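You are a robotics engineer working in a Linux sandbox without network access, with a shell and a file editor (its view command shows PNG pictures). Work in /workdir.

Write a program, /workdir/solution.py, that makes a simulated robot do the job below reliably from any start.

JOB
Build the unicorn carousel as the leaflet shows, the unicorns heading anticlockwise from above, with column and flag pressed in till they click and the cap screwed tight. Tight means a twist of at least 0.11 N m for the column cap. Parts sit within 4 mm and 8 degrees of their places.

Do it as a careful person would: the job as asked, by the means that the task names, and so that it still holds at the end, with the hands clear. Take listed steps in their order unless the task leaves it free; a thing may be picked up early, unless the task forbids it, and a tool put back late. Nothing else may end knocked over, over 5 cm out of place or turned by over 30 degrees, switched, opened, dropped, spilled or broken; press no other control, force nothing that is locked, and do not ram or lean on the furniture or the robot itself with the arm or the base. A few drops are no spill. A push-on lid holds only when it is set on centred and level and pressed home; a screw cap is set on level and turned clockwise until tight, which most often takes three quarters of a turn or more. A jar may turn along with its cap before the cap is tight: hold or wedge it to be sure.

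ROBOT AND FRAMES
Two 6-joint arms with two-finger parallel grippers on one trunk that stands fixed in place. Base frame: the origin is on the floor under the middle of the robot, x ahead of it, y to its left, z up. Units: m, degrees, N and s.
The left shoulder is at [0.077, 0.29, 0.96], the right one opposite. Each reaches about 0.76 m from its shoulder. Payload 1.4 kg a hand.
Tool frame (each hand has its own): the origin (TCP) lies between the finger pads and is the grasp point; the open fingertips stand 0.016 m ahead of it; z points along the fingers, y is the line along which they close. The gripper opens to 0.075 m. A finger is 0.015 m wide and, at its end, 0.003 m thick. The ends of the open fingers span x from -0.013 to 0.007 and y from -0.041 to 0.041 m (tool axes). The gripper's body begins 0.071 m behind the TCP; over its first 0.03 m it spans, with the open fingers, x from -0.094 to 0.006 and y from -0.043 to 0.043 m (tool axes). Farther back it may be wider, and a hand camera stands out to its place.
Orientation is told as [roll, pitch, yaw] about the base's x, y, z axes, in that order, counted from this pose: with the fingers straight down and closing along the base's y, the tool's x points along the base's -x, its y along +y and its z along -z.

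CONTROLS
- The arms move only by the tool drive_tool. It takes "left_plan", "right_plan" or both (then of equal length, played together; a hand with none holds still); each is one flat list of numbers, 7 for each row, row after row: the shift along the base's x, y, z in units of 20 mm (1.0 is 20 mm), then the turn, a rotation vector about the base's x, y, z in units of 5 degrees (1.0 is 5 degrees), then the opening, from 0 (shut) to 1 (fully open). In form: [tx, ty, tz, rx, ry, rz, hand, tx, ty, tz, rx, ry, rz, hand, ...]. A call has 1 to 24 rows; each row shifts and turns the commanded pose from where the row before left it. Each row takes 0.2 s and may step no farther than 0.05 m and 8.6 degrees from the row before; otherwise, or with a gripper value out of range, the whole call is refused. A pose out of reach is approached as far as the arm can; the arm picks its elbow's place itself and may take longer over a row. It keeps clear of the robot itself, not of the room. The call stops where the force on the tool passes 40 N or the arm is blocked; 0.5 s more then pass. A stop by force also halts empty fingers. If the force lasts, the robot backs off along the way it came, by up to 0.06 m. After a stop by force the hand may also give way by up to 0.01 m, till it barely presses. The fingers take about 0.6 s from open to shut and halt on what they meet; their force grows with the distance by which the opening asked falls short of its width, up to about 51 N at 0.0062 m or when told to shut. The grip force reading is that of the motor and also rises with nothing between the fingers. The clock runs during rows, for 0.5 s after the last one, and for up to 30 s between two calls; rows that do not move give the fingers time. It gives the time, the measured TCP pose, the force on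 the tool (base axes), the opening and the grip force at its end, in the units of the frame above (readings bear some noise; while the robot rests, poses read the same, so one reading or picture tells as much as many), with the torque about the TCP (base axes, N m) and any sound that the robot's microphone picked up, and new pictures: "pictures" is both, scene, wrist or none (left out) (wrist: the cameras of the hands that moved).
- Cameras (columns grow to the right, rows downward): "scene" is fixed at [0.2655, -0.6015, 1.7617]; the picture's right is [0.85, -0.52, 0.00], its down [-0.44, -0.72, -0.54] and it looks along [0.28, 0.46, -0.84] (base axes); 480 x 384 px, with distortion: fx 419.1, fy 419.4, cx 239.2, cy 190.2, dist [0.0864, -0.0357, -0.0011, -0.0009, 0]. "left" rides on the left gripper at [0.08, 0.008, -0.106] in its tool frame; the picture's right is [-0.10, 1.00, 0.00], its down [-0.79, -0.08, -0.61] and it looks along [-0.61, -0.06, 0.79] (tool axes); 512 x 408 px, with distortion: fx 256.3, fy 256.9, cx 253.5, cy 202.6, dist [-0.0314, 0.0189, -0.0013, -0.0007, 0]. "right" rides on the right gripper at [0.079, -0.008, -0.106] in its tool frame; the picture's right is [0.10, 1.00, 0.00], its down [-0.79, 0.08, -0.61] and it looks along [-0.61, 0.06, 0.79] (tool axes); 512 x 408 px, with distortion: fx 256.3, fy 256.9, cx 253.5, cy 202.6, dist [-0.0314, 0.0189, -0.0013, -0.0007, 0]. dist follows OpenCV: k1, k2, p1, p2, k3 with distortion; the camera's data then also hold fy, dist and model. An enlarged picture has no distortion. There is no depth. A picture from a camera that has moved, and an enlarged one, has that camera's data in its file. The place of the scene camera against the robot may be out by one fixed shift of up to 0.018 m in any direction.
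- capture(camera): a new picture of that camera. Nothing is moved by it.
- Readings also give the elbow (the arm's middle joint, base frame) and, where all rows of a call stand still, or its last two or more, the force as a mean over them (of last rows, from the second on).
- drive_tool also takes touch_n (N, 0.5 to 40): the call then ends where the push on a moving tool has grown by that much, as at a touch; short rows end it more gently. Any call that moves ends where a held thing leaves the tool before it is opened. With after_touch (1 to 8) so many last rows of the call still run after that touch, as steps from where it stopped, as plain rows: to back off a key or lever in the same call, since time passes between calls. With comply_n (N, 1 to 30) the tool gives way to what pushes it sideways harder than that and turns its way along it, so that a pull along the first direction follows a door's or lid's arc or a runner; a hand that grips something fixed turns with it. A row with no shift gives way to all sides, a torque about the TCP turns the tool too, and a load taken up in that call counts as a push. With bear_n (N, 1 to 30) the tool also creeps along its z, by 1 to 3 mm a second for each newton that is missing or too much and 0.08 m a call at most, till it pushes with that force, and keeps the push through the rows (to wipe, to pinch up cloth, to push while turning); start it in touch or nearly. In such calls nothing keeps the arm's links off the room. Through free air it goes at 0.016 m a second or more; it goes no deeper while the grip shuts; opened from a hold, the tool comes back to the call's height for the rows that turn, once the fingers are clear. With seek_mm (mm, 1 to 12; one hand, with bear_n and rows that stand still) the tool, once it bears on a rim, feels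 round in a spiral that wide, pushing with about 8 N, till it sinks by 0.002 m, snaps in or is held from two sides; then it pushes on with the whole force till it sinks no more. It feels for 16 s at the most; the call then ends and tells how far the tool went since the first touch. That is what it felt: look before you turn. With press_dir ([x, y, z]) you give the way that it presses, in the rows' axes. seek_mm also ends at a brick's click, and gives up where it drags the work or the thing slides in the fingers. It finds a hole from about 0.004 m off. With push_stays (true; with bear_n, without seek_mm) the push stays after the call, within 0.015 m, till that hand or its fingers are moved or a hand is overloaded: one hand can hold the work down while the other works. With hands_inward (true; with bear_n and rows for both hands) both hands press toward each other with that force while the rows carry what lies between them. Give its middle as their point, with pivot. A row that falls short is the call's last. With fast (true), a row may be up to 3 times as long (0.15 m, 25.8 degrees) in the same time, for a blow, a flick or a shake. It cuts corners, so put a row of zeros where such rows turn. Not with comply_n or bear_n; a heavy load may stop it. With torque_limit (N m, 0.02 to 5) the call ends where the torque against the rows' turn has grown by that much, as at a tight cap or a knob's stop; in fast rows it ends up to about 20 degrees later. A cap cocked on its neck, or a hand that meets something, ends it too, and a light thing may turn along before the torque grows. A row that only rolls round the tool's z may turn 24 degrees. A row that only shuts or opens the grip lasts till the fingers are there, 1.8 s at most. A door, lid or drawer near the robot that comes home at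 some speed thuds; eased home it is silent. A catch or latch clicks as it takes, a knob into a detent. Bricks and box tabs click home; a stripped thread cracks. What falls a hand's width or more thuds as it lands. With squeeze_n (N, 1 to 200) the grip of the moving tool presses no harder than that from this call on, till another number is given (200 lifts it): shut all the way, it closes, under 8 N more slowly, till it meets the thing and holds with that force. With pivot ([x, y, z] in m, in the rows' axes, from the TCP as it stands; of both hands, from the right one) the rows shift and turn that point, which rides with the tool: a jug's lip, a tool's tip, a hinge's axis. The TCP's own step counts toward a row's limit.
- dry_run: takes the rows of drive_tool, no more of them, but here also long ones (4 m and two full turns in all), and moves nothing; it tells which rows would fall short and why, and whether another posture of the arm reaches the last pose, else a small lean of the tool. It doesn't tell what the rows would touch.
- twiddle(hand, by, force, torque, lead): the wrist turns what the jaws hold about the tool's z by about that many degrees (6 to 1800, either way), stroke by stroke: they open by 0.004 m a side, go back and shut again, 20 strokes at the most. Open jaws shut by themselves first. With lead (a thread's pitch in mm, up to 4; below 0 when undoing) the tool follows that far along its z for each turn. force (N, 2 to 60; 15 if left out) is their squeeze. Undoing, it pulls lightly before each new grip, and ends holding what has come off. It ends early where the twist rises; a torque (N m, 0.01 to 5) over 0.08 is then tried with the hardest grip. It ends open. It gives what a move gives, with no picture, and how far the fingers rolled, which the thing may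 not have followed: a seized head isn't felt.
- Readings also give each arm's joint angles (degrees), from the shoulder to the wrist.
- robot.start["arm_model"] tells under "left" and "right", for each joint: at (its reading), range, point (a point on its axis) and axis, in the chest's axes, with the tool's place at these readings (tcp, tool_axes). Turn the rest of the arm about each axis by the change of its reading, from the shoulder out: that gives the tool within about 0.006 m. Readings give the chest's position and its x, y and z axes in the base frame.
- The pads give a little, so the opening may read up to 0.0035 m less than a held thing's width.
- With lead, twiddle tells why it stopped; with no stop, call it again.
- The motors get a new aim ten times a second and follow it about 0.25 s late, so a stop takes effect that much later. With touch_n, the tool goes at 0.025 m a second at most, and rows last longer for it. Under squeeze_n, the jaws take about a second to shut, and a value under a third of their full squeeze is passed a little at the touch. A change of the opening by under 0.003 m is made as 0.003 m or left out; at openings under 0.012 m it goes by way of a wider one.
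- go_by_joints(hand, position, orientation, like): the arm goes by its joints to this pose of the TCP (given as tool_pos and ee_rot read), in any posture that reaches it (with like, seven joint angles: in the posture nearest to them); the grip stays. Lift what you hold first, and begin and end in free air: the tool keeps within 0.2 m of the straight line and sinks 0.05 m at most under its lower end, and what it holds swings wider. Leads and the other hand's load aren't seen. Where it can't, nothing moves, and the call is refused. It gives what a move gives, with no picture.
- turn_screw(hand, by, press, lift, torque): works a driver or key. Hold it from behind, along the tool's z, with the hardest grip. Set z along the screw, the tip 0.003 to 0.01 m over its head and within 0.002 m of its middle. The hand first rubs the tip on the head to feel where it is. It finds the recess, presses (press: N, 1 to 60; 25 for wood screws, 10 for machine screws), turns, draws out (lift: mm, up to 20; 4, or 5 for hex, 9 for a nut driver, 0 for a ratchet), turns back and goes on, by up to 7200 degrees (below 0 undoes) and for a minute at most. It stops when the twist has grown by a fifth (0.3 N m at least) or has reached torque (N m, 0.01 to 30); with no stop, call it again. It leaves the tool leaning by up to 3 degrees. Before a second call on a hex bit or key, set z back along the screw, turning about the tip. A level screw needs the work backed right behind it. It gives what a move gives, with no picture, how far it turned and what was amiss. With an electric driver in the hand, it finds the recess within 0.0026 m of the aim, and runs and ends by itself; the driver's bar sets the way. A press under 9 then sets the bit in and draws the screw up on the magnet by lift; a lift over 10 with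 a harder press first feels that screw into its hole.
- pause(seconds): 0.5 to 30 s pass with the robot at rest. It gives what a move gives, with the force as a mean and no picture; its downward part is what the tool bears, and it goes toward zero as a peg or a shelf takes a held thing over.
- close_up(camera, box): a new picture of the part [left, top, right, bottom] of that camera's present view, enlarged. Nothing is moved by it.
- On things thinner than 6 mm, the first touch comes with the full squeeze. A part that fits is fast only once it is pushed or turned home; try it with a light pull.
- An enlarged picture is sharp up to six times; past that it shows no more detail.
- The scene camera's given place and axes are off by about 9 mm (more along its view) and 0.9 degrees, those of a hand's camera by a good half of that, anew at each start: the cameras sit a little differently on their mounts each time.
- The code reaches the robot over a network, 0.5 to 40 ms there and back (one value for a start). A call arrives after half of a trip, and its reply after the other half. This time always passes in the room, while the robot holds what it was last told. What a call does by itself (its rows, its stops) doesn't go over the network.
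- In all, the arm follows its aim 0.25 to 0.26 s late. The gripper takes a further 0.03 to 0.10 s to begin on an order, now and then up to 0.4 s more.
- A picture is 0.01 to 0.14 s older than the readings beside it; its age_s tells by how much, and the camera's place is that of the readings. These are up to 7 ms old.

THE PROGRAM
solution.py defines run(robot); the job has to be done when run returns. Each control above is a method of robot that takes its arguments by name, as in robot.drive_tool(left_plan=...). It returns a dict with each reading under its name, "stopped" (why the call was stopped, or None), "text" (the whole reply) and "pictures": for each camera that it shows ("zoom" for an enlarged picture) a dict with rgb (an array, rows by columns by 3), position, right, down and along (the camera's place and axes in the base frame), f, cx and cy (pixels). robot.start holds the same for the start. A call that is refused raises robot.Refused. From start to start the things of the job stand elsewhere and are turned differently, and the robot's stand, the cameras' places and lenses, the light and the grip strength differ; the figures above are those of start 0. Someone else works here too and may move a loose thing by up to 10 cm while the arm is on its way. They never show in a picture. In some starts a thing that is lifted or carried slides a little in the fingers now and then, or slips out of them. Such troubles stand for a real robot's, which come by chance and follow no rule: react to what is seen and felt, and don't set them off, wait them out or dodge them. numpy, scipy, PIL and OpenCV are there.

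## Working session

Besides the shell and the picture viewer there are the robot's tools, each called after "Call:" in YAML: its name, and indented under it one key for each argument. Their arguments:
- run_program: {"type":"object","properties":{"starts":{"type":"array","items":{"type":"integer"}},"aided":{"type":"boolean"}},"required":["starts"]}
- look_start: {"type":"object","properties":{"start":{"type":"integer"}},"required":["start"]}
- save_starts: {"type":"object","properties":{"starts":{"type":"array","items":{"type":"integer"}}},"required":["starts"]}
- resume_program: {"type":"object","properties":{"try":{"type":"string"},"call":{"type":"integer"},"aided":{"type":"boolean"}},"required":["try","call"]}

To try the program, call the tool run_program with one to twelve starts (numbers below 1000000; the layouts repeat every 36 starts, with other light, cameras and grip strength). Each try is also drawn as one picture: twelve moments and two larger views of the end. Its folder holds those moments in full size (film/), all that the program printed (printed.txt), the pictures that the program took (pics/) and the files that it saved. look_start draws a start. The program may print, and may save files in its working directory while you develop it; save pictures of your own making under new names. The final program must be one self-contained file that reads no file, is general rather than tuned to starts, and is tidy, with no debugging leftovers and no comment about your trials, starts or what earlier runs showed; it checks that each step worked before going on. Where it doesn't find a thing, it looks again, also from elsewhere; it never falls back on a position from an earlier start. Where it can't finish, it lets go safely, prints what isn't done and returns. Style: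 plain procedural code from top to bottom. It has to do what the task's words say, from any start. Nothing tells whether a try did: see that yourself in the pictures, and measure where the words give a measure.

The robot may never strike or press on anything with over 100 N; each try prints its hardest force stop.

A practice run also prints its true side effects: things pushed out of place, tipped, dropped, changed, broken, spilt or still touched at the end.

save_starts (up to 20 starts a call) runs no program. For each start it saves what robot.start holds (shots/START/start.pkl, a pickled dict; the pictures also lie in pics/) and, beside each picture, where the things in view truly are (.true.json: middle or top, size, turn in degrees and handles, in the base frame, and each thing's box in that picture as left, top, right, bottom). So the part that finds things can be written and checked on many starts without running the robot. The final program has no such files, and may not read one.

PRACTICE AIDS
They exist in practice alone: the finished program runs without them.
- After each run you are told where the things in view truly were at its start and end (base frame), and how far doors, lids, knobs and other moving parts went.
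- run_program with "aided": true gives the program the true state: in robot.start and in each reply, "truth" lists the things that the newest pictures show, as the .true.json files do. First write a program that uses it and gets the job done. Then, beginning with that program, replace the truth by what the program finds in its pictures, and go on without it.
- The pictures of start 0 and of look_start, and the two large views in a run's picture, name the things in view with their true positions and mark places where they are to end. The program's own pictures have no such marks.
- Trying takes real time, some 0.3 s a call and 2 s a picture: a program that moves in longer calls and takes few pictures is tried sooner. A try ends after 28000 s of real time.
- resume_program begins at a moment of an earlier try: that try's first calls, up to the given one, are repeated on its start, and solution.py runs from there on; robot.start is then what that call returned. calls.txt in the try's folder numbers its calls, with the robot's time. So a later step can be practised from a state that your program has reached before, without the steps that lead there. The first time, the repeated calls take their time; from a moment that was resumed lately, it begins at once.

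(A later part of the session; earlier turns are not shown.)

```bash
cd /workdir && cat src/90_steps.py src/99_run.py src/87_headings.py
```

```text
# ------------------------------------------------------------------------------------ the steps

def job_for(kind, carrier, hole=(0, 0), yaw=0.0):
    return {"kind": kind, "carrier": carrier,
            "seat": shift(*np.r_[hole, FITS[kind].seated] * MM) @ turn(Z, yaw)}


def offer(kind):
    """A loose part of this kind and, for each arm, grasps of it with their costs.

    Grasps that it takes a stopover to get are among them, at a price.
    """
    loose = [thing for thing in things_of(kind) if not thing["placed"]]
    thing = min(loose, key=lambda thing: thing.get("failures", 0) + norm(middle_of(thing) - middle_of(carousel()[0])))
    holds, costs = [rows[:400] for rows in fitting_grasps(kind)]
    takes = [ways_to_take(arm, thing) for arm in WORLD["arms"]]
    return thing, [(arm, np.r_[own, holds], np.r_[own_costs, costs + 6])
                   for arm, (own, _, own_costs) in zip(WORLD["arms"], takes)]


def choose(jobs):
    """The job that is best done next, the part for it and the spin that the deck is to get first."""
    if "pole" not in (jobs[0]["kind"], jobs[0]["carrier"]["kind"]):
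        return jobs[0], things_of(jobs[0]["kind"])[0], 0
    offers = {kind: offer(kind) for kind in sorted({job["kind"] for job in jobs})}
    best = (np.inf, 0, jobs[0])
    for spin in sorted(np.arange(-170, 181, 17.0) * DEG, key=abs):
        price = 1.5 * (spin != 0) + abs(spin) / (150 * DEG)
        if price + 1 > best[0]:
            break
        spin_model(spin)
        for job in jobs:
            thing, ways = offers[job["kind"]]
            for arm, holds, costs in ways:
                for *_, cost in ways_to_put(arm, job["kind"], holds, costs, goal_for(job), all_but(thing), 1):
                    best = min(best, (cost + price, spin, job), key=lambda option: option[0])
        spin_model(-spin)
    say("choose", best[2]["kind"], f"{best[0]:.1f}", dg(best[1]))  #D
    return best[2], offers[best[2]["kind"]][0], best[1]


def put(job, thing):
    """Take a part, unless a hand has it already, set it on its carrier and let it go."""
    arm = holder_of(thing) or fetch(thing, goal_for(job))["arm"]
    thing["on its way"] = True
    bring(arm, job)
    say(arm["side"], dg(posture(arm)))  #D
    has_poles = any(pole["placed"] for pole in things_of("pole"))
    look(arm, mouth_of(thing), (3, 3), 21 if has_poles else 45)
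    if job["kind"] == "canopy":
        aim(arm, job)
    else:
        engage(arm, job)
        (thread if job["carrier"]["kind"] == "pole" else seat)(arm, job)
    let_go(arm, thing)
    return arm


def holder_of(thing):
    return next((arm for arm in WORLD["arms"] if arm["held"] is thing), None)


def find_on_carrier(job, thing, pictures):
    """Look for a part that was let go at its seat, then higher up; tells whether it is there."""
    way, scores = FITS[job["kind"]], []
    poses = [target_for(job, thing, height) for height in np.arange(way.seated, way.clear + 2, 2)]
    for thing["pose"] in poses:
        scores.append(colour_share(pictures, thing))
    for thing["pose"] in (poses[0], poses[np.argmax(scores)], poses[-1]):
        study(pictures, thing, (2, 4), 9)
        share, colours = share_of([thing]), colour_share(pictures, thing)
        say("ON", f"share {share:.2f} colours {colours:.2f} of {max(scores):.2f}", md(difference(thing["pose"], poses[0])))  #D
        if share > 0.4 and colours > max(0.2, 0.6 * max(scores)) and share + colours > 0.85:
            thing["sure"] = True
            return True
    return False


def is_home(job, thing):
    """Whether a part that was found on its carrier sits as it should."""
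    offset = offset_of(job, thing, FITS[job["kind"]].seated)
    spin = difference(thing["pose"], target_for(job, thing, FITS[job["kind"]].seated))[5]
    return (norm(offset[:2]) < 3.5 and abs(offset[2]) < 2.8 and abs(spin) < 5.5 * DEG
            and (job["kind"] not in CLICKING or WORLD["clicked"]))


def correct(job, thing):
    """Grip a part that is stuck on its carrier, or sits askew, and help it home."""
    way, height = FITS[job["kind"]], height_of(job, thing)
    plan = plan_transfer(thing, {"poses": target_for(job, thing, min(height, way.released))[None],
                                 "costs": np.zeros(1), "rise": 0.01})
    if plan is None:
        raise Trouble(f"the {job['kind']} is stuck out of reach")
    arm = grip(thing, plan)
    watch(arm, thing, mouth_of(thing), [])
    if height > way.meets - 2:
        glide(arm, shift(z=5 * MM) @ tool_now(arm))
        look(arm, mouth_of(thing), (3, 3))
        (aim if job["kind"] == "canopy" else engage)(arm, job)
    if way.forces:
        seat(arm, job)
    elif job["kind"] != "canopy" or height < way.meets - 2:
        lower(arm, job, max(way.seated + 1, min(height - 10, way.released)))
    let_go(arm, thing)
    return arm


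def view_carousel(thing=None):
    """Pictures from two sides of the carousel, which may have been moved, taken by a free hand.

    A thing that may be sitting on it is taken to hide what is behind, if its colours show.
    """
    base, centre = carousel()[0], carry(carousel()[0]["pose"], 0.08 * UP)
    arm = min(WORLD["arms"], key=lambda arm: bool(arm["held"]) + norm(arm["stand"][:3, 3] - centre))
    park(other(arm))
    points = carry(thing["pose"], thing["shape"]["corners"][::3]) if thing else centre + circle(0.06, 0, 8)
    postures = viewpoints(arm, centre, 0.13, (0.3, 0.48), (20, 50))
    pictures = [snap(arm, centre, 0.15) for _ in tour(arm, postures, points, all_but(thing), 2, 0.42)]
    if thing:
        thing["sure"] = colour_share(pictures, thing) > 0.5
    try:
        study(pictures, None, None, 45)
    except Trouble:
        home = base["home"]
        base["home"] = carousel_move(pictures) @ home
        try:
            study(pictures, None, None, 45)
        except Trouble:
            base["pose"] = base["home"] = home
            ride()
            raise
    return pictures


def carousel_move(pictures):
    """The shift over the table that lays the carousel's widest part best on its colours."""
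    mark = [one for one in carousel() if one["kind"] in ("base", "deck", "canopy")][-1]
    moves = shift(*lattice(*[np.arange(-0.12, 0.121, 0.004)] * 2).T)
    for one in carousel():
        one["sure"] = False
    scores = support(pictures, evidence(pictures, mark), mark["shape"], moves @ mark["pose"]).sum(1)
    for one in carousel():
        one["sure"] = True
    say("carousel moved", mm(moves[scores.argmax()][:3, 3]))  #D
    return moves[scores.argmax()]


def free_hands(job=None):
    """After a mishap, draw both hands back. A part that is still held well is lifted clear.

    One that is already on its carrier is let go instead: it might jam and lift that, too.
    """
    for arm in sorted(WORLD["arms"], key=lambda arm: -tool_now(arm)[2, 3]):
        thing = arm["held"]
        if thing and holds_well(arm) and job and not is_engaged(job, thing):
            near_by = norm(offset_of(job, thing, FITS[job["kind"]].seated)[:2]) < 25
            rise = (FITS[job["kind"]].clear + 14 - height_of(job, thing)) * MM if near_by else 0
            glide(arm, shift(z=max(rise, 0.01)) @ tool_now(arm))
        elif thing:
            let_go(arm, thing)
        elif room(arm, posture(arm)[None])[0] < 0.02:
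            set_jaws(arm, max(arm["opening"], arm["width"] + 0.012))
            draw_back(arm, WORLD["things"])


def lay_aside(arm):
    """Set the held part down in a free place, or else where it was taken from."""
    thing, (place, hold) = arm["held"], arm["taken"]
    places = free_places(thing)
    options = ways_to_put(arm, thing["kind"], inv(arm["grip"])[None], np.zeros(1),
                          anywhere(places), all_but(thing), 1)
    if options:
        place = places[options[0][1]]
    else:
        arm["grip"], place = inv(hold), shift(z=3 * MM) @ place
    park(other(arm))
    set_down(arm, place)
    thing["on its way"] = False


def recover(job, thing, regrip):
    """Find out where things are after a mishap; tells whether the part is on its carrier."""
    free_hands(job)
    if holder_of(thing) and regrip:
        lay_aside(holder_of(thing))
    if thing.get("on its way") and not holder_of(thing):
        last = thing["pose"]
        thing.update(pose=target_for(job, thing, FITS[job["kind"]].seated), sure=False)
        if find_on_carrier(job, thing, view_carousel(thing)):
            return True
        thing["pose"] = shift(z=TABLE + 0.02 - carry(last, thing["shape"]["middle"])[2]) @ last
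    else:
        view_carousel()
    if not holder_of(thing):
        thing["on its way"] = False
        locate(thing)
    return False


def install(jobs):
    """Put on a part for each of these jobs and check it; after a mishap, try again."""
    while jobs:
        job, thing, spin = choose(jobs)
        way = FITS[job["kind"]]
        say("PUT", job["kind"], f"real {_tm.time() - _DBG['t0']:.0f}")  #D
        on_carrier, mishap = False, None
        WORLD["clicked"] &= job["kind"] not in CLICKING
        for attempt in range(9):
            try:
                if mishap:
                    on_carrier, mishap = recover(job, thing, attempt % 3 != 1), None
                    if on_carrier and is_home(job, thing):
                        break
                    spin = 0 if on_carrier or holder_of(thing) else choose([job])[2]
                if spin:
                    spin_deck(spin)
                arm = (correct if on_carrier else put)(job, thing)
                thing["pose"] = target_for(job, thing, way.seated)
                pictures = [snap(one, *scene_for(thing, middle_of(thing))) for one in (arm, other(arm))]
                if find_on_carrier(job, thing, pictures) and is_home(job, thing):
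                    break
                raise Trouble(f"the {job['kind']} is not in its place")
            except Trouble as trouble:
                mishap = trouble
                say("MISHAP", trouble)  #D
        else:
            raise mishap
        attach(thing, job)
        jobs = [one for one in jobs if one is not job]
        if _DBG.get("save"): save_world(f"w{len(WORLD['built']):02d}")  #D


def make_room():
    """Move the parts that could not be taken beside the finished carousel farther off."""
    base = carousel()[0]["pose"]
    for thing in things_of(*STRAWS, "canopy", "cap", "crown", "flag"):
        finished = new_thing("carousel", base)
        cost = min(ways_to_take(arm, thing)[2].min(initial=np.inf) for arm in WORLD["arms"])
        WORLD["things"] = all_but(finished)
        say("room", thing["kind"], f"{cost:.1f}")  #D
        if cost > 4.5 and norm(middle_of(thing) - base[:3, 3]) < 0.25:
            places = free_places(thing)
            places = places[norm(places[:, :2, 3] - base[:2, 3], axis=1) > 0.24]
            try:
                plan = fetch(thing, anywhere(places))
                set_down(plan["arm"], plan["target"])
            except Trouble as trouble:
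                say("MISHAP", trouble)  #D
                free_hands()
            locate(thing)


def tighten():
    for attempt in range(4):
        try:
            if attempt:
                free_hands()
                view_carousel()
            return screw_cap(attempt)
        except Trouble as trouble:
            mishap = trouble
            say("MISHAP", trouble)  #D
    raise mishap


def stand_poles():
    deck = things_of("deck")[0]
    install([job_for("pole", deck, hole, 90 * DEG * (k + 1)) for k, hole in enumerate(HOLES)])


def thread_on_poles(*kinds):
    """One part on each pole, the kinds by turns, so that like ones stand opposite."""
    poles = sorted(things_of("pole"), key=lambda pole: bearing(pole["seat"][:3, 3]))
    install([job_for(kinds[k % 2], pole) for k, pole in enumerate(poles)])


def put_on(kind, carrier):
    install([job_for(kind, things_of(carrier)[0])])
STEPS = [("finding the parts", take_stock),
         ("making room", make_room),
         ("the bearing disc", put_on, "disc", "base"),
         ("the deck", put_on, "deck", "base"),
         ("the column", put_on, "column", "deck"),
         ("the poles", stand_poles),
         ("the straws", thread_on_poles, *STRAWS),
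         ("the unicorns", thread_on_poles, *UNICORNS),
         ("the canopy", put_on, "canopy", "column"),
         ("the cap", put_on, "cap", "column"),
         ("screwing the cap tight", tighten),
         ("checking the unicorns' headings", check_headings),
         ("the crown", put_on, "crown", "column"),
         ("the flag", put_on, "flag", "cap"),
         ("checking the headings again", check_headings)]


def leave():
    """Lay down what is still held and draw the arms back."""
    for arm in WORLD["arms"]:
        try:
            if arm["held"] and holds_well(arm):
                lay_aside(arm)
            free_hands()
            park(arm)
        except Trouble as trouble:
            print(f"The {arm['side']} arm stays where it is: {trouble}.")


def run(robot):
    WORLD.update(robot=robot, arms=[new_arm("left", 1, robot.start), new_arm("right", -1, robot.start)])
    take_readings(robot.start)
    first = resumed(robot)  #D
    for number, (_, step, *arguments) in enumerate(STEPS):
        if number < first: continue  #D
        try:
            step(*arguments)
            if _DBG.get("save"): save_world(f"s{number + 1:02d}")  #D
        except (Trouble, robot.Refused) as trouble:
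            print(f"Stopped, because {trouble}. Not done:", ", ".join(name for name, *_ in STEPS[number:]))
            break
    else:
        print("The carousel is built.")
    leave()
    if _DBG.get("save"): save_world("end")  #D
# ---------------------------------------------------------------------- the unicorns' headings

def view_unicorns():
    """Look under the canopy with both hands and find how far each unicorn is turned on its pole."""
    unicorns, centre = things_of(*UNICORNS), carry(carousel()[0]["pose"], 0.085 * UP)
    points, pictures = np.vstack([carry(one["pose"], COAT * MM) for one in unicorns]), []
    for arm in WORLD["arms"]:
        park(other(arm))
        postures = viewpoints(arm, centre, 0.09, (0.22, 0.4), (0, 22))
        pictures += [snap(arm, centre, 0.1)
                     for _ in tour(arm, postures, points, things_of("column", "canopy"), 2, 0.3)]
    looked(pictures, arm, None, None, 90)  #D
    for span in (90, 6):
        study(pictures, None, None, span)
    for unicorn in unicorns:
        find_heading(pictures, unicorn)


def find_heading(pictures, unicorn):
    """Fit a unicorn from each of the headings at which its outline lies best on the edges."""
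    place, scores = unicorn["carrier"]["pose"] @ shift(*unicorn["seat"][:3, 3]), []
    poses = place @ turn(Z, np.arange(-64, 65, 4) * DEG)
    for unicorn["pose"] in poses:
        edges = []
        for picture in pictures:
            _, spots, normals = drawn(picture, unicorn)
            x, y = np.round(spots).astype(int).T + SLIDE
            edges.extend(edge_maps(picture)[directions(normals), y, x])
        scores.append(sum(edges) / (len(edges) + 20))
    share = refine(unicorn, pictures, poses[np.argsort(scores)[-3:]], 1.5 * MM, (0.7, (2, 2, 5)))
    say("heading", unicorn["kind"], f"share {share:.2f}", unicorn["points"], md(difference(unicorn["pose"], place)))  #D
    if share > 0.5:
        yaw = bearing((inv(place) @ unicorn["pose"])[:3, 0])
        unicorn["seat"] = shift(*unicorn["seat"][:3, 3]) @ turn(Z, yaw)
    ride()


def plan_nudge(unicorn, count=3000):
    """A cost, an arm and a pose in the frame of the unicorn's pole, in which the shut fingertips
    have pushed its head or its tail, whichever stands out, back in line."""
    yaw, fingers = bearing(unicorn["seat"][:3, 0]), hand_balls(0.0)[:2 * len(FINGER)]
    skew, dip, roll = RANDOM.uniform((-35, 0, -112), (35, 35, 112), (count, 3)).T * DEG
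    holds = (shift(-np.sign(yaw) * 17 * MM * np.cos(yaw), 0, unicorn["seat"][2, 3] + 24 * MM)
             @ hand_pose(np.pi / 2 + skew, np.pi / 2 - dip) @ turn(Z, roll) @ shift(z=-14 * MM))
    holds[:, 1, 3] -= (carry(holds, fingers[:, :3])[..., 1] + fingers[:, 3]).max(1) + 5.6 * MM
    tools, best = unicorn["carrier"]["pose"] @ holds, (np.inf, None, None)
    for arm in WORLD["arms"]:
        joints = solve_joints(arm["root"], tools)
        costs = awkwardness(joints) + abs(skew)
        good = cheapest(costs + RANDOM.uniform(0, 1, count), 500)
        others = all_but(unicorn, unicorn["carrier"])
        costs = costs[good] + crowding(arm, joints[good], 0.0, others)
        for i in cheapest(costs, 5):
            if costs[i] < best[0] and way_out(arm, tools[good[i]], 0.0, WORLD["things"]) is not None:
                best = (costs[i], arm, holds[good[i]])
    return best


def nudge(unicorn, arm, hold):
    pole = unicorn["carrier"]
    park(other(arm))
    approach(arm, pole["pose"] @ hold, 0.0, 10)
    before = unicorn["pose"]
    share = refine(unicorn, [snap(arm, middle_of(unicorn), 0.07)], [before], 5 * MM, (2.5, 1.5))
    say("nudge", arm["side"], f"share {share:.2f}", md(difference(unicorn["pose"], before)))  #D
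    tool = shift(*(unicorn["pose"] - before)[:3, 3] * (share > 0.45)) @ pole["pose"] @ hold
    glide(arm, tool, 0.005)
    settle(arm, tool, 14 * MM * UP, gauge_for(0.8, 3), 2)
    say("  nudged", md(difference(tool_now(arm), tool)), arm["wrench"])  #D
    draw_back(arm, WORLD["things"])
    set_jaws(arm, 0.04)


def line_up(unicorn):
    """Nudge a unicorn back in line or, while the cap is free, spin it to where that can be done."""
    options = []
    for spin in [0] if things_of("crown")[0]["placed"] else np.arange(-150, 181, 30) * DEG:
        spin_model(spin)
        cost, arm, hold = plan_nudge(unicorn)
        options.append((cost + 2 * (abs(spin) > DEG) + abs(spin) / np.pi, spin, arm, hold))
        spin_model(-spin)
    cost, spin, arm, hold = min(options, key=lambda option: option[0])
    say("line up", unicorn["kind"], f"{cost:.1f}", dg(spin), np.array([one[0] for one in options]))  #D
    if arm is None:
        raise Trouble("a unicorn that has turned is out of reach")
    if abs(spin) > DEG:
        spin_deck(spin)
    else:
        nudge(unicorn, arm, hold)


def check_headings():
    """The unicorns sit loosely, so the work on the carousel may have turned some of them."""
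    for _ in range(8):
        try:
            view_unicorns()
            unicorn = min(things_of(*UNICORNS), key=lambda one: one["seat"][0, 0])
            if unicorn["seat"][0, 0] > np.cos(5 * DEG):
                return
            line_up(unicorn)
        except Trouble as trouble:
            say("MISHAP", trouble)  #D
            free_hands()
    if things_of("flag")[0]["placed"]:
        raise Trouble("a unicorn stays out of line")
```

```bash
cd /workdir && cat src/80_handling.py
```

```text
# ------------------------------------------------------------------------------- handling parts

ROUGH = gauge_for(1.2, 2)


def approach(arm, tool, opening, squeeze):
    """Bring the open hand to a short way from a pose among things, and give that place."""
    ready = way_out(arm, tool, opening, WORLD["things"])
    if ready is None:
        raise Trouble(f"no room for the {arm['side']} hand")
    set_jaws(arm, opening, squeeze_n=squeeze)
    travel(arm, solve_joints(arm["root"], ready))
    return ready


def draw_back(arm, obstacles):
    away = way_out(arm, tool_now(arm), arm["opening"], obstacles)
    glide(arm, shift(z=0.03) @ tool_now(arm) if away is None else away)


def grip(thing, plan):
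    """Go to a part, check in a picture that it is still there, and grip it."""
    arm, before = plan["arm"], thing["pose"]
    park(other(arm))
    ready = approach(arm, before @ plan["hold"], plan["opening"], HOLDS[thing["kind"]][3])
    picture = snap(arm, middle_of(thing), thing["shape"]["radius"] + 0.02)
    share = refine(thing, [picture], [before], 5 * MM, (2.5, 3))
    colours = colour_share([picture], thing)
    lay_down(thing, [picture])
    say("take", thing["kind"], arm["side"], f"share {share:.2f} colours {colours:.2f}", md(difference(thing["pose"], before)))  #D
    if share < 0.45 or colours < 0.15 or share + colours < 0.8:
        thing.update(pose=before, sure=False)
        raise Trouble(f"the {thing['kind']} is not where it was")
    tool = thing["pose"] @ plan["hold"]
    ready = shift(*(tool - before @ plan["hold"])[:3, 3]) @ ready
    if abs(carry(inv(ready), tool_now(arm)[:3, 3])[1]) > 1.5 * MM:
        glide(arm, ready)
    glide(arm, tool)
    settle(arm, tool, np.zeros(3), ROUGH, 2)
    set_jaws(arm, 0)
    if thing["kind"] in UNICORNS and arm["width"] < 11 * MM:
        say("  squashed", mm(arm["width"]))  #D
        set_jaws(arm, plan["opening"])                    # squashed foam would not go on its pole
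        set_jaws(arm, 10.5 * MM)
    say("  width", mm(arm["width"]), WORLD["reply"][arm["side"] + "_gripper_force"], md(difference(tool_now(arm), tool)))  #D
    arm.update(held=thing, grip=inv(plan["hold"]), taken=(thing["pose"], plan["hold"]))
    check_grip(arm)
    return arm


def take(thing, plan):
    """Grip a part and lift it; if it lies under the deck's rim, it is drawn out first."""
    arm, deck = grip(thing, plan), things_of("deck")[0]
    tool, spheres = thing["pose"] @ plan["hold"], moved_balls(thing["pose"], thing["shape"]["balls"])
    ways = (spheres[:, :3] - deck["pose"][:3, 3]) * [1, 1, 0]
    depths = (0.08 + spheres[:, 3] - norm(ways, axis=1)) * (spheres[:, 2] < deck["pose"][2, 3])
    if deck["placed"] and depths.max() > 0:
        tool = shift(*unit(ways[depths.argmax()]) * depths.max() + MM * UP) @ tool
        say("drawn out", mm(depths.max()))  #D
        glide(arm, tool)
    glide(arm, shift(z=LIFT) @ tool)
    check_grip(arm)


def holds_well(arm):
    width = HOLDS[arm["held"]["kind"]][0]
    return 0.8 * width - 2.5 < arm["width"] / MM < width + 2


def check_grip(arm):
    if not holds_well(arm):
        raise Trouble(f"the hand is not holding the {arm['held']['kind']} properly")


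def let_go(arm, thing):
    """Open the hand and draw it back from a thing."""
    width = max(HOLDS[thing["kind"]][0] * MM, arm["width"])
    arm["held"], thing["squash"] = None, np.eye(4)
    openings = np.minimum(width + np.array([14, 10, 6]) * MM, JAW)
    free = gaps(moved_balls(tool_now(arm), hand_balls(openings)), all_but(thing))
    set_jaws(arm, openings[np.argmax(np.minimum(free, 2.5 * MM))])
    draw_back(arm, WORLD["things"])


def set_down(arm, target):
    """Lay the held part on the table."""
    thing, tool = arm["held"], target @ inv(arm["grip"])
    travel(arm, solve_joints(arm["root"], shift(z=LIFT) @ tool))
    check_grip(arm)
    glide(arm, shift(z=-2 * MM) @ tool, learn=False)
    thing["pose"] = target
    let_go(arm, thing)


def shove(thing):
    """Push or rake a part that cannot be gripped where it lies."""
    arm, start, end, sink = plan_shove(thing)
    park(other(arm))
    approach(arm, start, 0.0, 10)
    glide(arm, start)
    settle(arm, start, 14 * MM * UP, ROUGH, 2)
    follow(arm, line(arm, shift(z=-sink) @ start, end), 0.005, False)
    thing["pose"] = shift(*0.6 * (end - start)[:2, 3]) @ thing["pose"]
    draw_back(arm, all_but(thing))
    set_jaws(arm, 0.04)


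def rearrange(thing, goal):
    """Set a part down in one of the goal's poses; if it cannot be taken, give it a push."""
    plan = plan_transfer(thing, goal)
    if plan:
        take(thing, plan)
        set_down(plan["arm"], plan["target"])
    else:
        shove(thing)


def stand_up(unicorn):
    """Take a unicorn that lies on its side by its chest and tail, and set it on its feet."""
    kind, places = unicorn["kind"], free_places(unicorn, 4000)
    unicorn["kind"] = "fallen unicorn"
    try:
        plan = fetch(unicorn, anywhere(places[lean(places) < DEG]))
        set_down(plan["arm"], plan["target"])
    except Trouble:
        free_hands()
        raise
    finally:
        unicorn["kind"] = kind


def fetch(thing, goal):
    """Take a part so that it can go to its goal; if need be, lay it down better first."""
    for _ in range(5):
        plan = plan_transfer(thing, goal)
        if plan:
            take(thing, plan)
            return plan
        if thing["kind"] in UNICORNS and lean(thing["pose"]) > 45 * DEG:
            stand_up(thing)
        else:
            rearrange(thing, stopover(thing, goal))
        locate(thing)
    raise Trouble(f"the {thing['kind']} cannot be taken")


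def carousel():
    """The base and all that has been put on it, each after its carrier."""
    return things_of("base") + WORLD["built"]


def attach(thing, job):
    yaw = bearing((inv(job["carrier"]["pose"] @ job["seat"]) @ thing["pose"])[:3, 0])
    thing.update(carrier=job["carrier"], placed=True, sure=True, lean=np.eye(4),
                 seat=job["seat"] @ turn(Z, yaw * (job["kind"] != "pole")))
    WORLD["built"].append(thing)
    ride(carousel()[:-1])


def ride(fitted=()):
    """Put the models of the carousel's parts on their seats, except those that were just fitted."""
    for thing in carousel()[1:]:
        if not any(thing is one for one in fitted):
            thing["pose"] = thing["carrier"]["pose"] @ thing["seat"] @ thing["lean"]


def spin_model(angle):
    deck = things_of("deck")[0]
    deck.update(seat=deck["seat"] @ turn(Z, angle), pose=deck["pose"] @ turn(Z, angle))
    ride([deck])


def find_poles(pictures, span):
    """Find how far the deck has spun, up to span degrees, and how each pole leans in its hole.

    A pole is taken to stand as before unless the pictures clearly say otherwise.
    """
    deck = things_of("deck")[0]
    spins = np.arange(-span, span + 1)
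    tilts = lattice(*[np.linspace(-5, 5, 17) * DEG] * 2)
    tilts = tilts[norm(tilts, axis=1) < 5.1 * DEG]
    leans = shift(z=6 * MM) @ turn(X, tilts[:, 0]) @ turn(Y, tilts[:, 1]) @ shift(z=-6 * MM)
    totals, poles = -1.5 * np.minimum(abs(spins), 3), []
    for hole in np.array(HOLES) * MM:
        foot = deck["pose"] @ shift(*hole)
        moves = shift(*(carry(deck["pose"] @ turn(Z, spins * DEG), np.r_[hole, 0]) - foot[:3, 3]).T)
        standing_in = [pole for pole in riders(deck, "pole") if norm(pole["seat"][:2, 3] - hole) < MM]
        for picture in pictures if not standing_in else ():
            totals += rod_scores(picture, {"shape": SHAPES["hole"], "pose": foot}, moves)
        for pole in standing_in:
            options = np.r_[leans, pole["lean"][None]]
            motions = moves[:, None] @ deck["pose"] @ pole["seat"] @ options @ inv(pole["pose"])
            scores = sum(rod_scores(picture, one, motions) for picture in pictures
                         for one in [pole] + riders(pole, *STRAWS))
            change = norm(difference(options, pole["lean"])[:, 3:], axis=1) / DEG
            scores -= 2 * change + 2 * np.minimum(change, 1)
            totals += scores.max(1)
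            poles.append((pole, options[scores.argmax(1)]))
    for pole, best in poles:
        pole["lean"] = best[totals.argmax()]
    if abs(spins[totals.argmax()]) > 1.5: say("  spin found", spins[totals.argmax()], np.round(np.sort(totals)[[-1, -2, -5, 0]]))  #D
    spin_model(spins[totals.argmax()] * DEG)


def rod_scores(picture, thing, motions):
    """How much of a round thing's outline, filled with its colour, shows after each motion."""
    local, _, normals = (drawn if thing["shape"]["paint"] else projected)(picture, thing)
    maps, poses = edge_maps(picture), motions @ thing["pose"]

    def indices(points):
        spots = np.round(pixels(picture, carry(poses, points))).astype(int) + SLIDE
        x, y = np.moveaxis(spots.clip(0, np.array(maps.shape[:0:-1]) - 1), -1, 0)
        return y, x

    edges = maps[(directions(normals), *indices(local))]
    if not thing["shape"]["paint"]:
        return edges.sum(-1)
    colour = np.pad(coloured(picture, thing["shape"]["paint"][-1][0], 0.1)
                    * uncovered(picture, picture["loads"] * thing["placed"], False), SLIDE)
    return np.sum((0.25 + edges) * colour[indices(local * UP)], -1)


def riders(carrier, *kinds):
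    return [thing for thing in carousel()[1:] if thing["carrier"] is carrier and thing["kind"] in kinds]


def scene_for(thing, point):
    """The middle and radius of what has to be seen while a part's mouth is at a point."""
    base = carousel()[0]["pose"]
    if thing["kind"] == "canopy":
        return carry(base, 0.11 * UP), 0.14
    if things_of("canopy")[0]["placed"]:
        return carry(base, 0.195 * UP), 0.075
    return point + 0.35 * (carry(base, 0.04 * UP) - point), 0.1


def watch(arm, thing, point, sweep):
    """Bring the other hand's camera to where it sees a point from another side than this one's.

    The canopy hides its place, so it is watched from low down, with all of the carousel.
    """
    watcher, (centre, radius) = other(arm), scene_for(thing, point)
    obstacles = WORLD["things"] + [one for joints in [*sweep, None] for one in arm_things(arm, joints)]
    around = np.vstack([carry(one["pose"], one["shape"]["corners"]) for one in carousel() + [thing]])
    around = RANDOM.choice(around[norm(around - centre, axis=1) < max(radius, 0.09)], 40)
    if thing["kind"] == "canopy":
        point, elevation, aims = centre, 0.2, [(0.09, (0.25, 0.45), (0, 30))] * 2
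    else:
        elevation, aims = 0.5, [(size, (0.17, 0.38), (10, 65)) for size in (0.04, 0.07)]
    postures = np.vstack([viewpoints(watcher, point, *one, obstacles) for one in aims])
    blinds = [] if thing["kind"] == "canopy" else all_but(thing)
    heights = (0.002, -0.02, -0.05) if thing["kind"] in STRAWS + UNICORNS else (0.002,)
    rings = point + np.vstack([circle(0.008, height, 8) for height in heights])
    mouth = sightlines(watcher, postures, rings, blinds)[0].mean(1)
    rest = sightlines(watcher, postures, around, [])[0].mean(1)
    ways = carry(tool_pose(watcher["root"], postures), watcher["mount"][:3, 3]) - point
    own = carry(tool_now(arm), arm["mount"][:3, 3]) - point
    across = abs(np.sin(bearing(ways) - bearing(own)))
    costs = (-3 * mouth - 4 * rest - 2.5 * across + 3 * norm(ways, axis=1)
             + 1.5 * abs(unit(ways)[:, 2] - elevation) + 0.1 * effort(watcher, postures))
    i = go_to_one(watcher, postures, costs)
    say("watch", f"seen {mouth[i]:.2f} {rest[i]:.2f} across {across[i]:.2f}", mm(ways[i]))  #D


def carousel_beliefs(parts, home, doubt):
    """That the base is within doubt mm of its home and that the other parts are on their seats."""
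    return [near(parts[0], (doubt, doubt, 1.5), (0.3, 0.3, 0.1), home)] + [
        near(one, *LOOSENESS.get(one["kind"], (0.25, 0.5)), one["seat"] @ one["lean"], one["carrier"])
        for one in parts[1:]]


def find_axle(pictures):
    """Fit the parts on the carousel's axis and give them.

    The last picture finds them. Then the first one's camera is taken to be right, so that all
    comes out in its arm's own frame. If no outlines fit, their colours have to be in place.
    """
    axle = [one for one in carousel() if one["kind"] in ANCHORS]
    base, camera, home = axle[0], pictures[-1]["pose"], axle[0]["home"]
    base["pose"] = home
    ride()
    best = (0.5, [one["pose"] for one in axle + pictures], home)
    for attempt, doubt in enumerate((8, 0, 12, 0, 16, 20, 24)):
        jitter = RANDOM.normal(0, attempt > 1, 6) * np.r_[[2 * MM] * 3, DEG, DEG, 0]
        base["pose"], pictures[-1]["pose"] = nudged(home, jitter), camera
        ride()
        fit(pictures[-1:], [(axle, doubt * MM)], carousel_beliefs(axle, home, max(doubt / 2 - 1, 3)))
        fit(pictures, [(axle, 5 * MM * (doubt > 0))], carousel_beliefs(axle, home, max(doubt / 4 - 1, 1))
            + [near(picture, 2, 0.4) for picture in pictures[1:]])
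        say("  axle", f"{share_of(axle, 0):.2f} {share_of(axle, -1):.2f}", sum(one["points"] for one in axle), "base", md(difference(base["pose"], home)), "cam", md(difference(pictures[-1]["pose"], camera)), "deck", dg(difference(axle[1]["pose"], base["pose"])[3:5]) if axle[1:] else "")  #D
        if share_of(axle) > best[0]:
            shown = doubt > 12 or share_of(axle[:2], 0) > 0.5
            best = (share_of(axle), [one["pose"] for one in axle + pictures],
                    shift(*base["pose"][:2, 3], TABLE) if shown else home)
        if best[0] > 0.7 - 0.03 * attempt:
            break
    for one, pose in zip(axle + pictures, best[1]):
        one["pose"] = pose
    base["home"] = best[2]
    ride(axle)
    if best[0] <= 0.5: say("  colours", *[f"{colour_share(pictures, one):.2f}" for one in axle])  #D
    if best[0] <= 0.5 and max(colour_share(pictures, one) for one in axle[:2]) < 0.6:
        raise Trouble("the carousel is not as it was")
    return axle


def look(arm, point, spread=(1, 1), span=9):
    """Fit the carousel and the held part, which may be off by spread, in both hands' pictures.

    The deck may have spun by span degrees.
    """
    thing = arm["held"]
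    pictures = [snap(one, *scene_for(thing, point)) for one in (arm, other(arm))]
    looked(pictures, arm, thing, spread, span)  #D
    study(pictures, thing, spread, span)
    check_grip(arm)
    if share_of([thing]) < 0.5 or any(
            count > 15 and share < 0.7 and colour_share([picture], thing) < 0.35
            for picture, share, count in zip(pictures, thing["match"], thing["points"])):
        find_in_hand(arm, pictures)
    arm["grip"] = inv(tool_now(arm)) @ thing["pose"]


def find_in_hand(arm, pictures):
    """Find the held part anew; it may have slid or swung between the pads."""
    thing, pads = arm["held"], tool_now(arm) @ shift(z=8 * MM)
    before, old = thing["pose"], share_of([thing])
    found = [(old + 0.5 * colour_share(pictures, thing) + 0.12, old, before)]
    x, z, swing = lattice(*[np.arange(-18, 19, 1.5)] * 2, np.arange(-24, 25, 3)).T
    motions = pads @ shift(x * MM, 0, z * MM) @ turn(Y, swing * DEG) @ inv(pads)
    scores = sum(np.log(2 + rod_scores(picture, thing, motions)) for picture in pictures)
    likely = np.argmax(scores - 0.008 * norm([x, z, swing], axis=0))
    for guesses, doubt in ((motions[[likely]], 2), (motions[(x == 0) & (z == 0)][::2], 12)):
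        share = refine(thing, pictures, guesses @ before, doubt * MM, (6, 6))
        found.append((share + 0.5 * colour_share(pictures, thing) - (share < 0.5), share, thing["pose"]))
    _, share, thing["pose"] = max(found, key=lambda option: option[0])
    say("in hand", f"{old:.2f} -> {share:.2f}", md(difference(thing["pose"], before)))  #D
    if share < 0.3:
        raise Trouble(f"the {thing['kind']} is not to be seen in the hand")


def study(pictures, thing, spread, span):
    cameras = [near(picture, 2, 0.4) for picture in pictures[1:]]
    group = find_axle(pictures)
    base, decks = group[0], group[1:2]
    poles = []
    if decks and not (thing and things_of("canopy")[0]["placed"]):
        find_poles(pictures, span)
        poles = riders(decks[0], "pole")
        straws = [one for pole in poles for one in riders(pole, *STRAWS)]
        group = group + poles + straws
    searches, beliefs = [(group, 0)], carousel_beliefs(group, base["home"], 1) + cameras
    if thing:
        was = thing["pose"]  #D
        searches.append(([thing], 2.5 * spread[0] * MM))
        beliefs.append(near(thing, *spread))
    fit(pictures, searches, beliefs)
    for deck in decks:
        spin = bearing((inv(base["pose"] @ deck["seat"]) @ deck["pose"])[:3, 0])
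        deck["seat"] = deck["seat"] @ turn(Z, spin)
    for pole in poles:
        axis = (inv(pole["carrier"]["pose"] @ pole["seat"]) @ pole["pose"])[:3, 2]
        pole["lean"] = standing(6 * MM * UP, axis, (1, 0, 0)) @ shift(z=-6 * MM)
    ride(group)
    if thing: say("look", thing["kind"], thing["match"], thing["points"], md(difference(thing["pose"], was)))  #D
    if poles: say("  poles", *[f"{share_of([p]):.2f}{dg(difference(p['lean'], np.eye(4))[3:5]).round(1)}" for p in poles])  #D


def target_for(job, thing, height):
    """Where a held part has to be at this height in its carrier's frame.

    Round parts keep their yaw. A leaning pole is met at its top and then stood upright.
    """
    carrier, way = job["carrier"], FITS[job["kind"]]
    place = job["seat"] @ shift(z=(height + way.mouth - way.seated) * MM)
    pose = carrier["pose"] @ inv(carrier["lean"]) @ place
    if height > way.meets - 10:
        pose[:3, 3] = (carrier["pose"] @ place)[:3, 3]
    yaw = 0.0 if "unicorn" in job["kind"] else bearing((inv(pose) @ thing["pose"])[:3, 0])
    return pose @ turn(Z, yaw) @ shift(z=-way.mouth * MM)


def mouth_of(thing, pose=None):
    return carry(thing["pose"] if pose is None else pose, FITS[thing["kind"]].mouth * MM * UP)


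def bring(arm, job):
    """Carry the held part to above its place, and the other hand to where it can watch."""
    thing, goal = arm["held"], goal_for(job)
    park(other(arm))
    options = ways_to_put(arm, job["kind"], inv(arm["grip"])[None], np.zeros(1), goal, all_but(thing))
    if not options:
        raise Trouble(f"the {job['kind']} cannot be put on with this grip")
    tool = goal["poses"][options[0][1]] @ inv(arm["grip"])
    sweep = upward(arm, tool[None], np.linspace(goal["rise"], 0, 3))[0]
    travel(arm, sweep[0])
    check_grip(arm)
    watch(arm, thing, mouth_of(thing, target_for(job, thing, FITS[job["kind"]].meets)), sweep)


def aim(arm, job, aside=(0, 0)):
    """Bring the held part's mouth to just above its carrier's, or to a place aside from that.

    Its last way down is to be made by the shoulder alone, whose arc is allowed for. Gives how far
    from the carrier's axis that arc will pass, as far as the pictures tell.
    """
    thing, way = arm["held"], FITS[job["kind"]]
    for attempt in range(6):
        target, point = target_for(job, thing, way.meets - 1), mouth_of(thing, arm["grip"])
        joints = solve_joints(arm["root"], shift(*aside) @ target @ inv(arm["grip"]))
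        if np.isnan(joints).any():
            raise Trouble(f"the place of the {job['kind']} is out of reach")
        frames = link_frames(arm["root"], joints)
        arc = jacobian(frames, carry(frames[6], point))[:3, 1]
        gauge = gauge_for((0.62, 0.62, 1.3), (1, 1, 3 if job["kind"] in UNICORNS else 20),
                          arc[:2] / arc[2])
        joints[1] += 3.5 * MM / arc[2]
        goal = tool_pose(arm["root"], joints)
        error = difference(goal @ shift(*point), tool_now(arm) @ shift(*point))
        say("aim", attempt, md(error))  #D
        if attempt == 5 or attempt and abs(gauge @ error).max() < 1.2 + 0.15 * attempt:
            return aside - error[:2] + error[2] * arc[:2] / arc[2]
        if norm(error[:3]) > 6 * MM:
            glide(arm, shift(z=2 * MM) @ goal)
        settle(arm, goal, point, gauge, 5)
        say("  settled", md(difference(goal @ shift(*point), tool_now(arm) @ shift(*point))))  #D
        look(arm, mouth_of(thing, target))


def offset_of(job, thing, height):
    """Where a part's mouth is, in mm, from where it ought to be at a height."""
    target = target_for(job, thing, height)
    return (mouth_of(thing) - mouth_of(thing, target)) @ target[:3, :3] / MM


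def is_engaged(job, thing):
    offset = offset_of(job, thing, FITS[job["kind"]].meets)
    return offset[2] < -2.6 and norm(offset[:2]) < 4.2


def engage(arm, job):
    """Get the held part started on its carrier. If it stops on the chamfer, it is steered in.

    After a miss, the next aim allows for how the part drifted on its way down.
    """
    thing, meets, drift = arm["held"], FITS[job["kind"]].meets, np.zeros(2)
    for _ in range(6):
        aimed = aim(arm, job, -drift)
        for depth in (4, 6, 7):
            (plunge if depth < 7 else lower)(arm, job, meets - depth)
            look(arm, mouth_of(thing), (1, 2))
            offset = offset_of(job, thing, meets)
            if depth < 7:
                landed = (mouth_of(thing) - mouth_of(thing, target_for(job, thing, meets - 1)))[:2]
            say("engage", offset, *(["aimed", radial(arm, aimed), "landed", radial(arm, landed)] if depth < 7 else []))  #D
            if is_engaged(job, thing):
                return
            if norm(offset[:2]) > 2.2 or (depth > 4 and offset[2] > -0.8):
                break
        drift += 0.6 * (np.clip(landed - aimed, -1.5 * MM, 1.5 * MM) - drift)
        glide(arm, shift(z=(7 - offset[2]) * MM) @ tool_now(arm))
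        look(arm, mouth_of(thing), (2, 3))
    raise Trouble(f"the {job['kind']} does not go on")


def height_of(job, thing):
    """How high a part is in its carrier's frame, in mm."""
    return carry(inv(job["carrier"]["pose"]), thing["pose"][:3, 3])[2] / MM


def plunge(arm, job, height):
    """Lower the held part to a height in its carrier's mouth with the shoulder alone."""
    thing, way = arm["held"], np.array([0, 1, 0, 0, 0, 0])
    for _ in range(3):
        joints, reach = posture(arm), norm((thing["pose"][:3, 3] - arm["root"][:3, 3])[:2])
        angle = (height_of(job, thing) - height) * MM / reach
        drive(arm, [np.where(way, command_for(arm, joints + way * angle * part, way), arm["command"])
                    for part in (0, 0.3, 0.55, 0.8, 1)])
        say("plunge", f"{height_of(job, arm['held']) - FITS[job['kind']].meets:.1f}", dg(posture(arm) - joints), arm["wrench"])  #D
        if height_of(job, thing) < FITS[job["kind"]].meets + 1.2:
            return
        learn_lag(arm, way)


def lower(arm, job, height, force=0.0):
    """Slide the held part down to a height on its carrier, leaning on it with a force."""
    thing = arm["held"]
    target = target_for(job, thing, height)
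    start, end = tool_now(arm), target @ inv(arm["grip"])
    step = difference(end, start)
    count = int(norm(step[:3]) / (5 * MM)) + 3
    path = solve_joints(arm["root"], np.array([nudged(start, step * part)
                                               for part in np.linspace(0, 1, count + 1)]))
    if leeway(path).min() < -3.5 * DEG:
        raise Trouble("the way down is out of reach")
    rows = [command_for(arm, joints, way) for joints, way in zip(path[1:], ways_along(path))]
    give = give_for(arm, path[-1], mouth_of(thing, arm["grip"]), -target[:3, 2])
    drive(arm, [row + give * min(0.3 * k, force, 1) for k, row in enumerate(rows)]
          + [rows[-1] + give * force])
    say("lower", force, f"{height_of(job, thing) - height:.1f}", md(difference(thing["pose"], target)), arm["wrench"])  #D


def thread(arm, job):
    """Draw a straw or a unicorn a little way down its pole, so that the pole stands upright.

    It is to slide the rest of the way by itself; pushed, it would bind and tip the deck.
    """
    thing, height = arm["held"], FITS[job["kind"]].released
    lower(arm, job, height)
    for _ in range(3):
        look(arm, mouth_of(thing), (1, 2))
        offset = offset_of(job, thing, height)
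        say("thread", offset)  #D
        if norm(offset[:2]) < 1.3:
            break
        settle(arm, target_for(job, thing, height + offset[2]) @ inv(arm["grip"]),
               mouth_of(thing, arm["grip"]), gauge_for((0.7, 0.7, 4), 1.5), 2)


def press(arm, point, force):
    """Press down with a point of the tool for a moment. A stop of the arm only ends that."""
    rest, give = arm["command"], give_for(arm, posture(arm), point, -force * UP)
    try:
        drive(arm, [rest + give * part for part in (0.2, 0.5, 0.8, 1, 1, 1, 1, 0.7, 0.4, 0.15, 0)])
    except Stopped:
        pass
    say("press", force, dg(give), WORLD["clicked"], arm["wrench"])  #D


def seat(arm, job):
    """Push the held part home; the column and the flag have to click."""
    thing, way, clicks = arm["held"], FITS[job["kind"]], job["kind"] in CLICKING
    for force in way.forces:
        lower(arm, job, way.released, 1.5 if clicks else force)
        if clicks and not WORLD["clicked"]:
            press(arm, mouth_of(thing, arm["grip"]), force - 1.5)
        look(arm, mouth_of(thing), (2, 3))
        offset = offset_of(job, thing, way.released)
        say("seat", force, offset)  #D
        if WORLD["clicked"] if clicks else offset[2] < 2.5:
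            return
    raise Trouble(f"the {job['kind']} does not go home")
```

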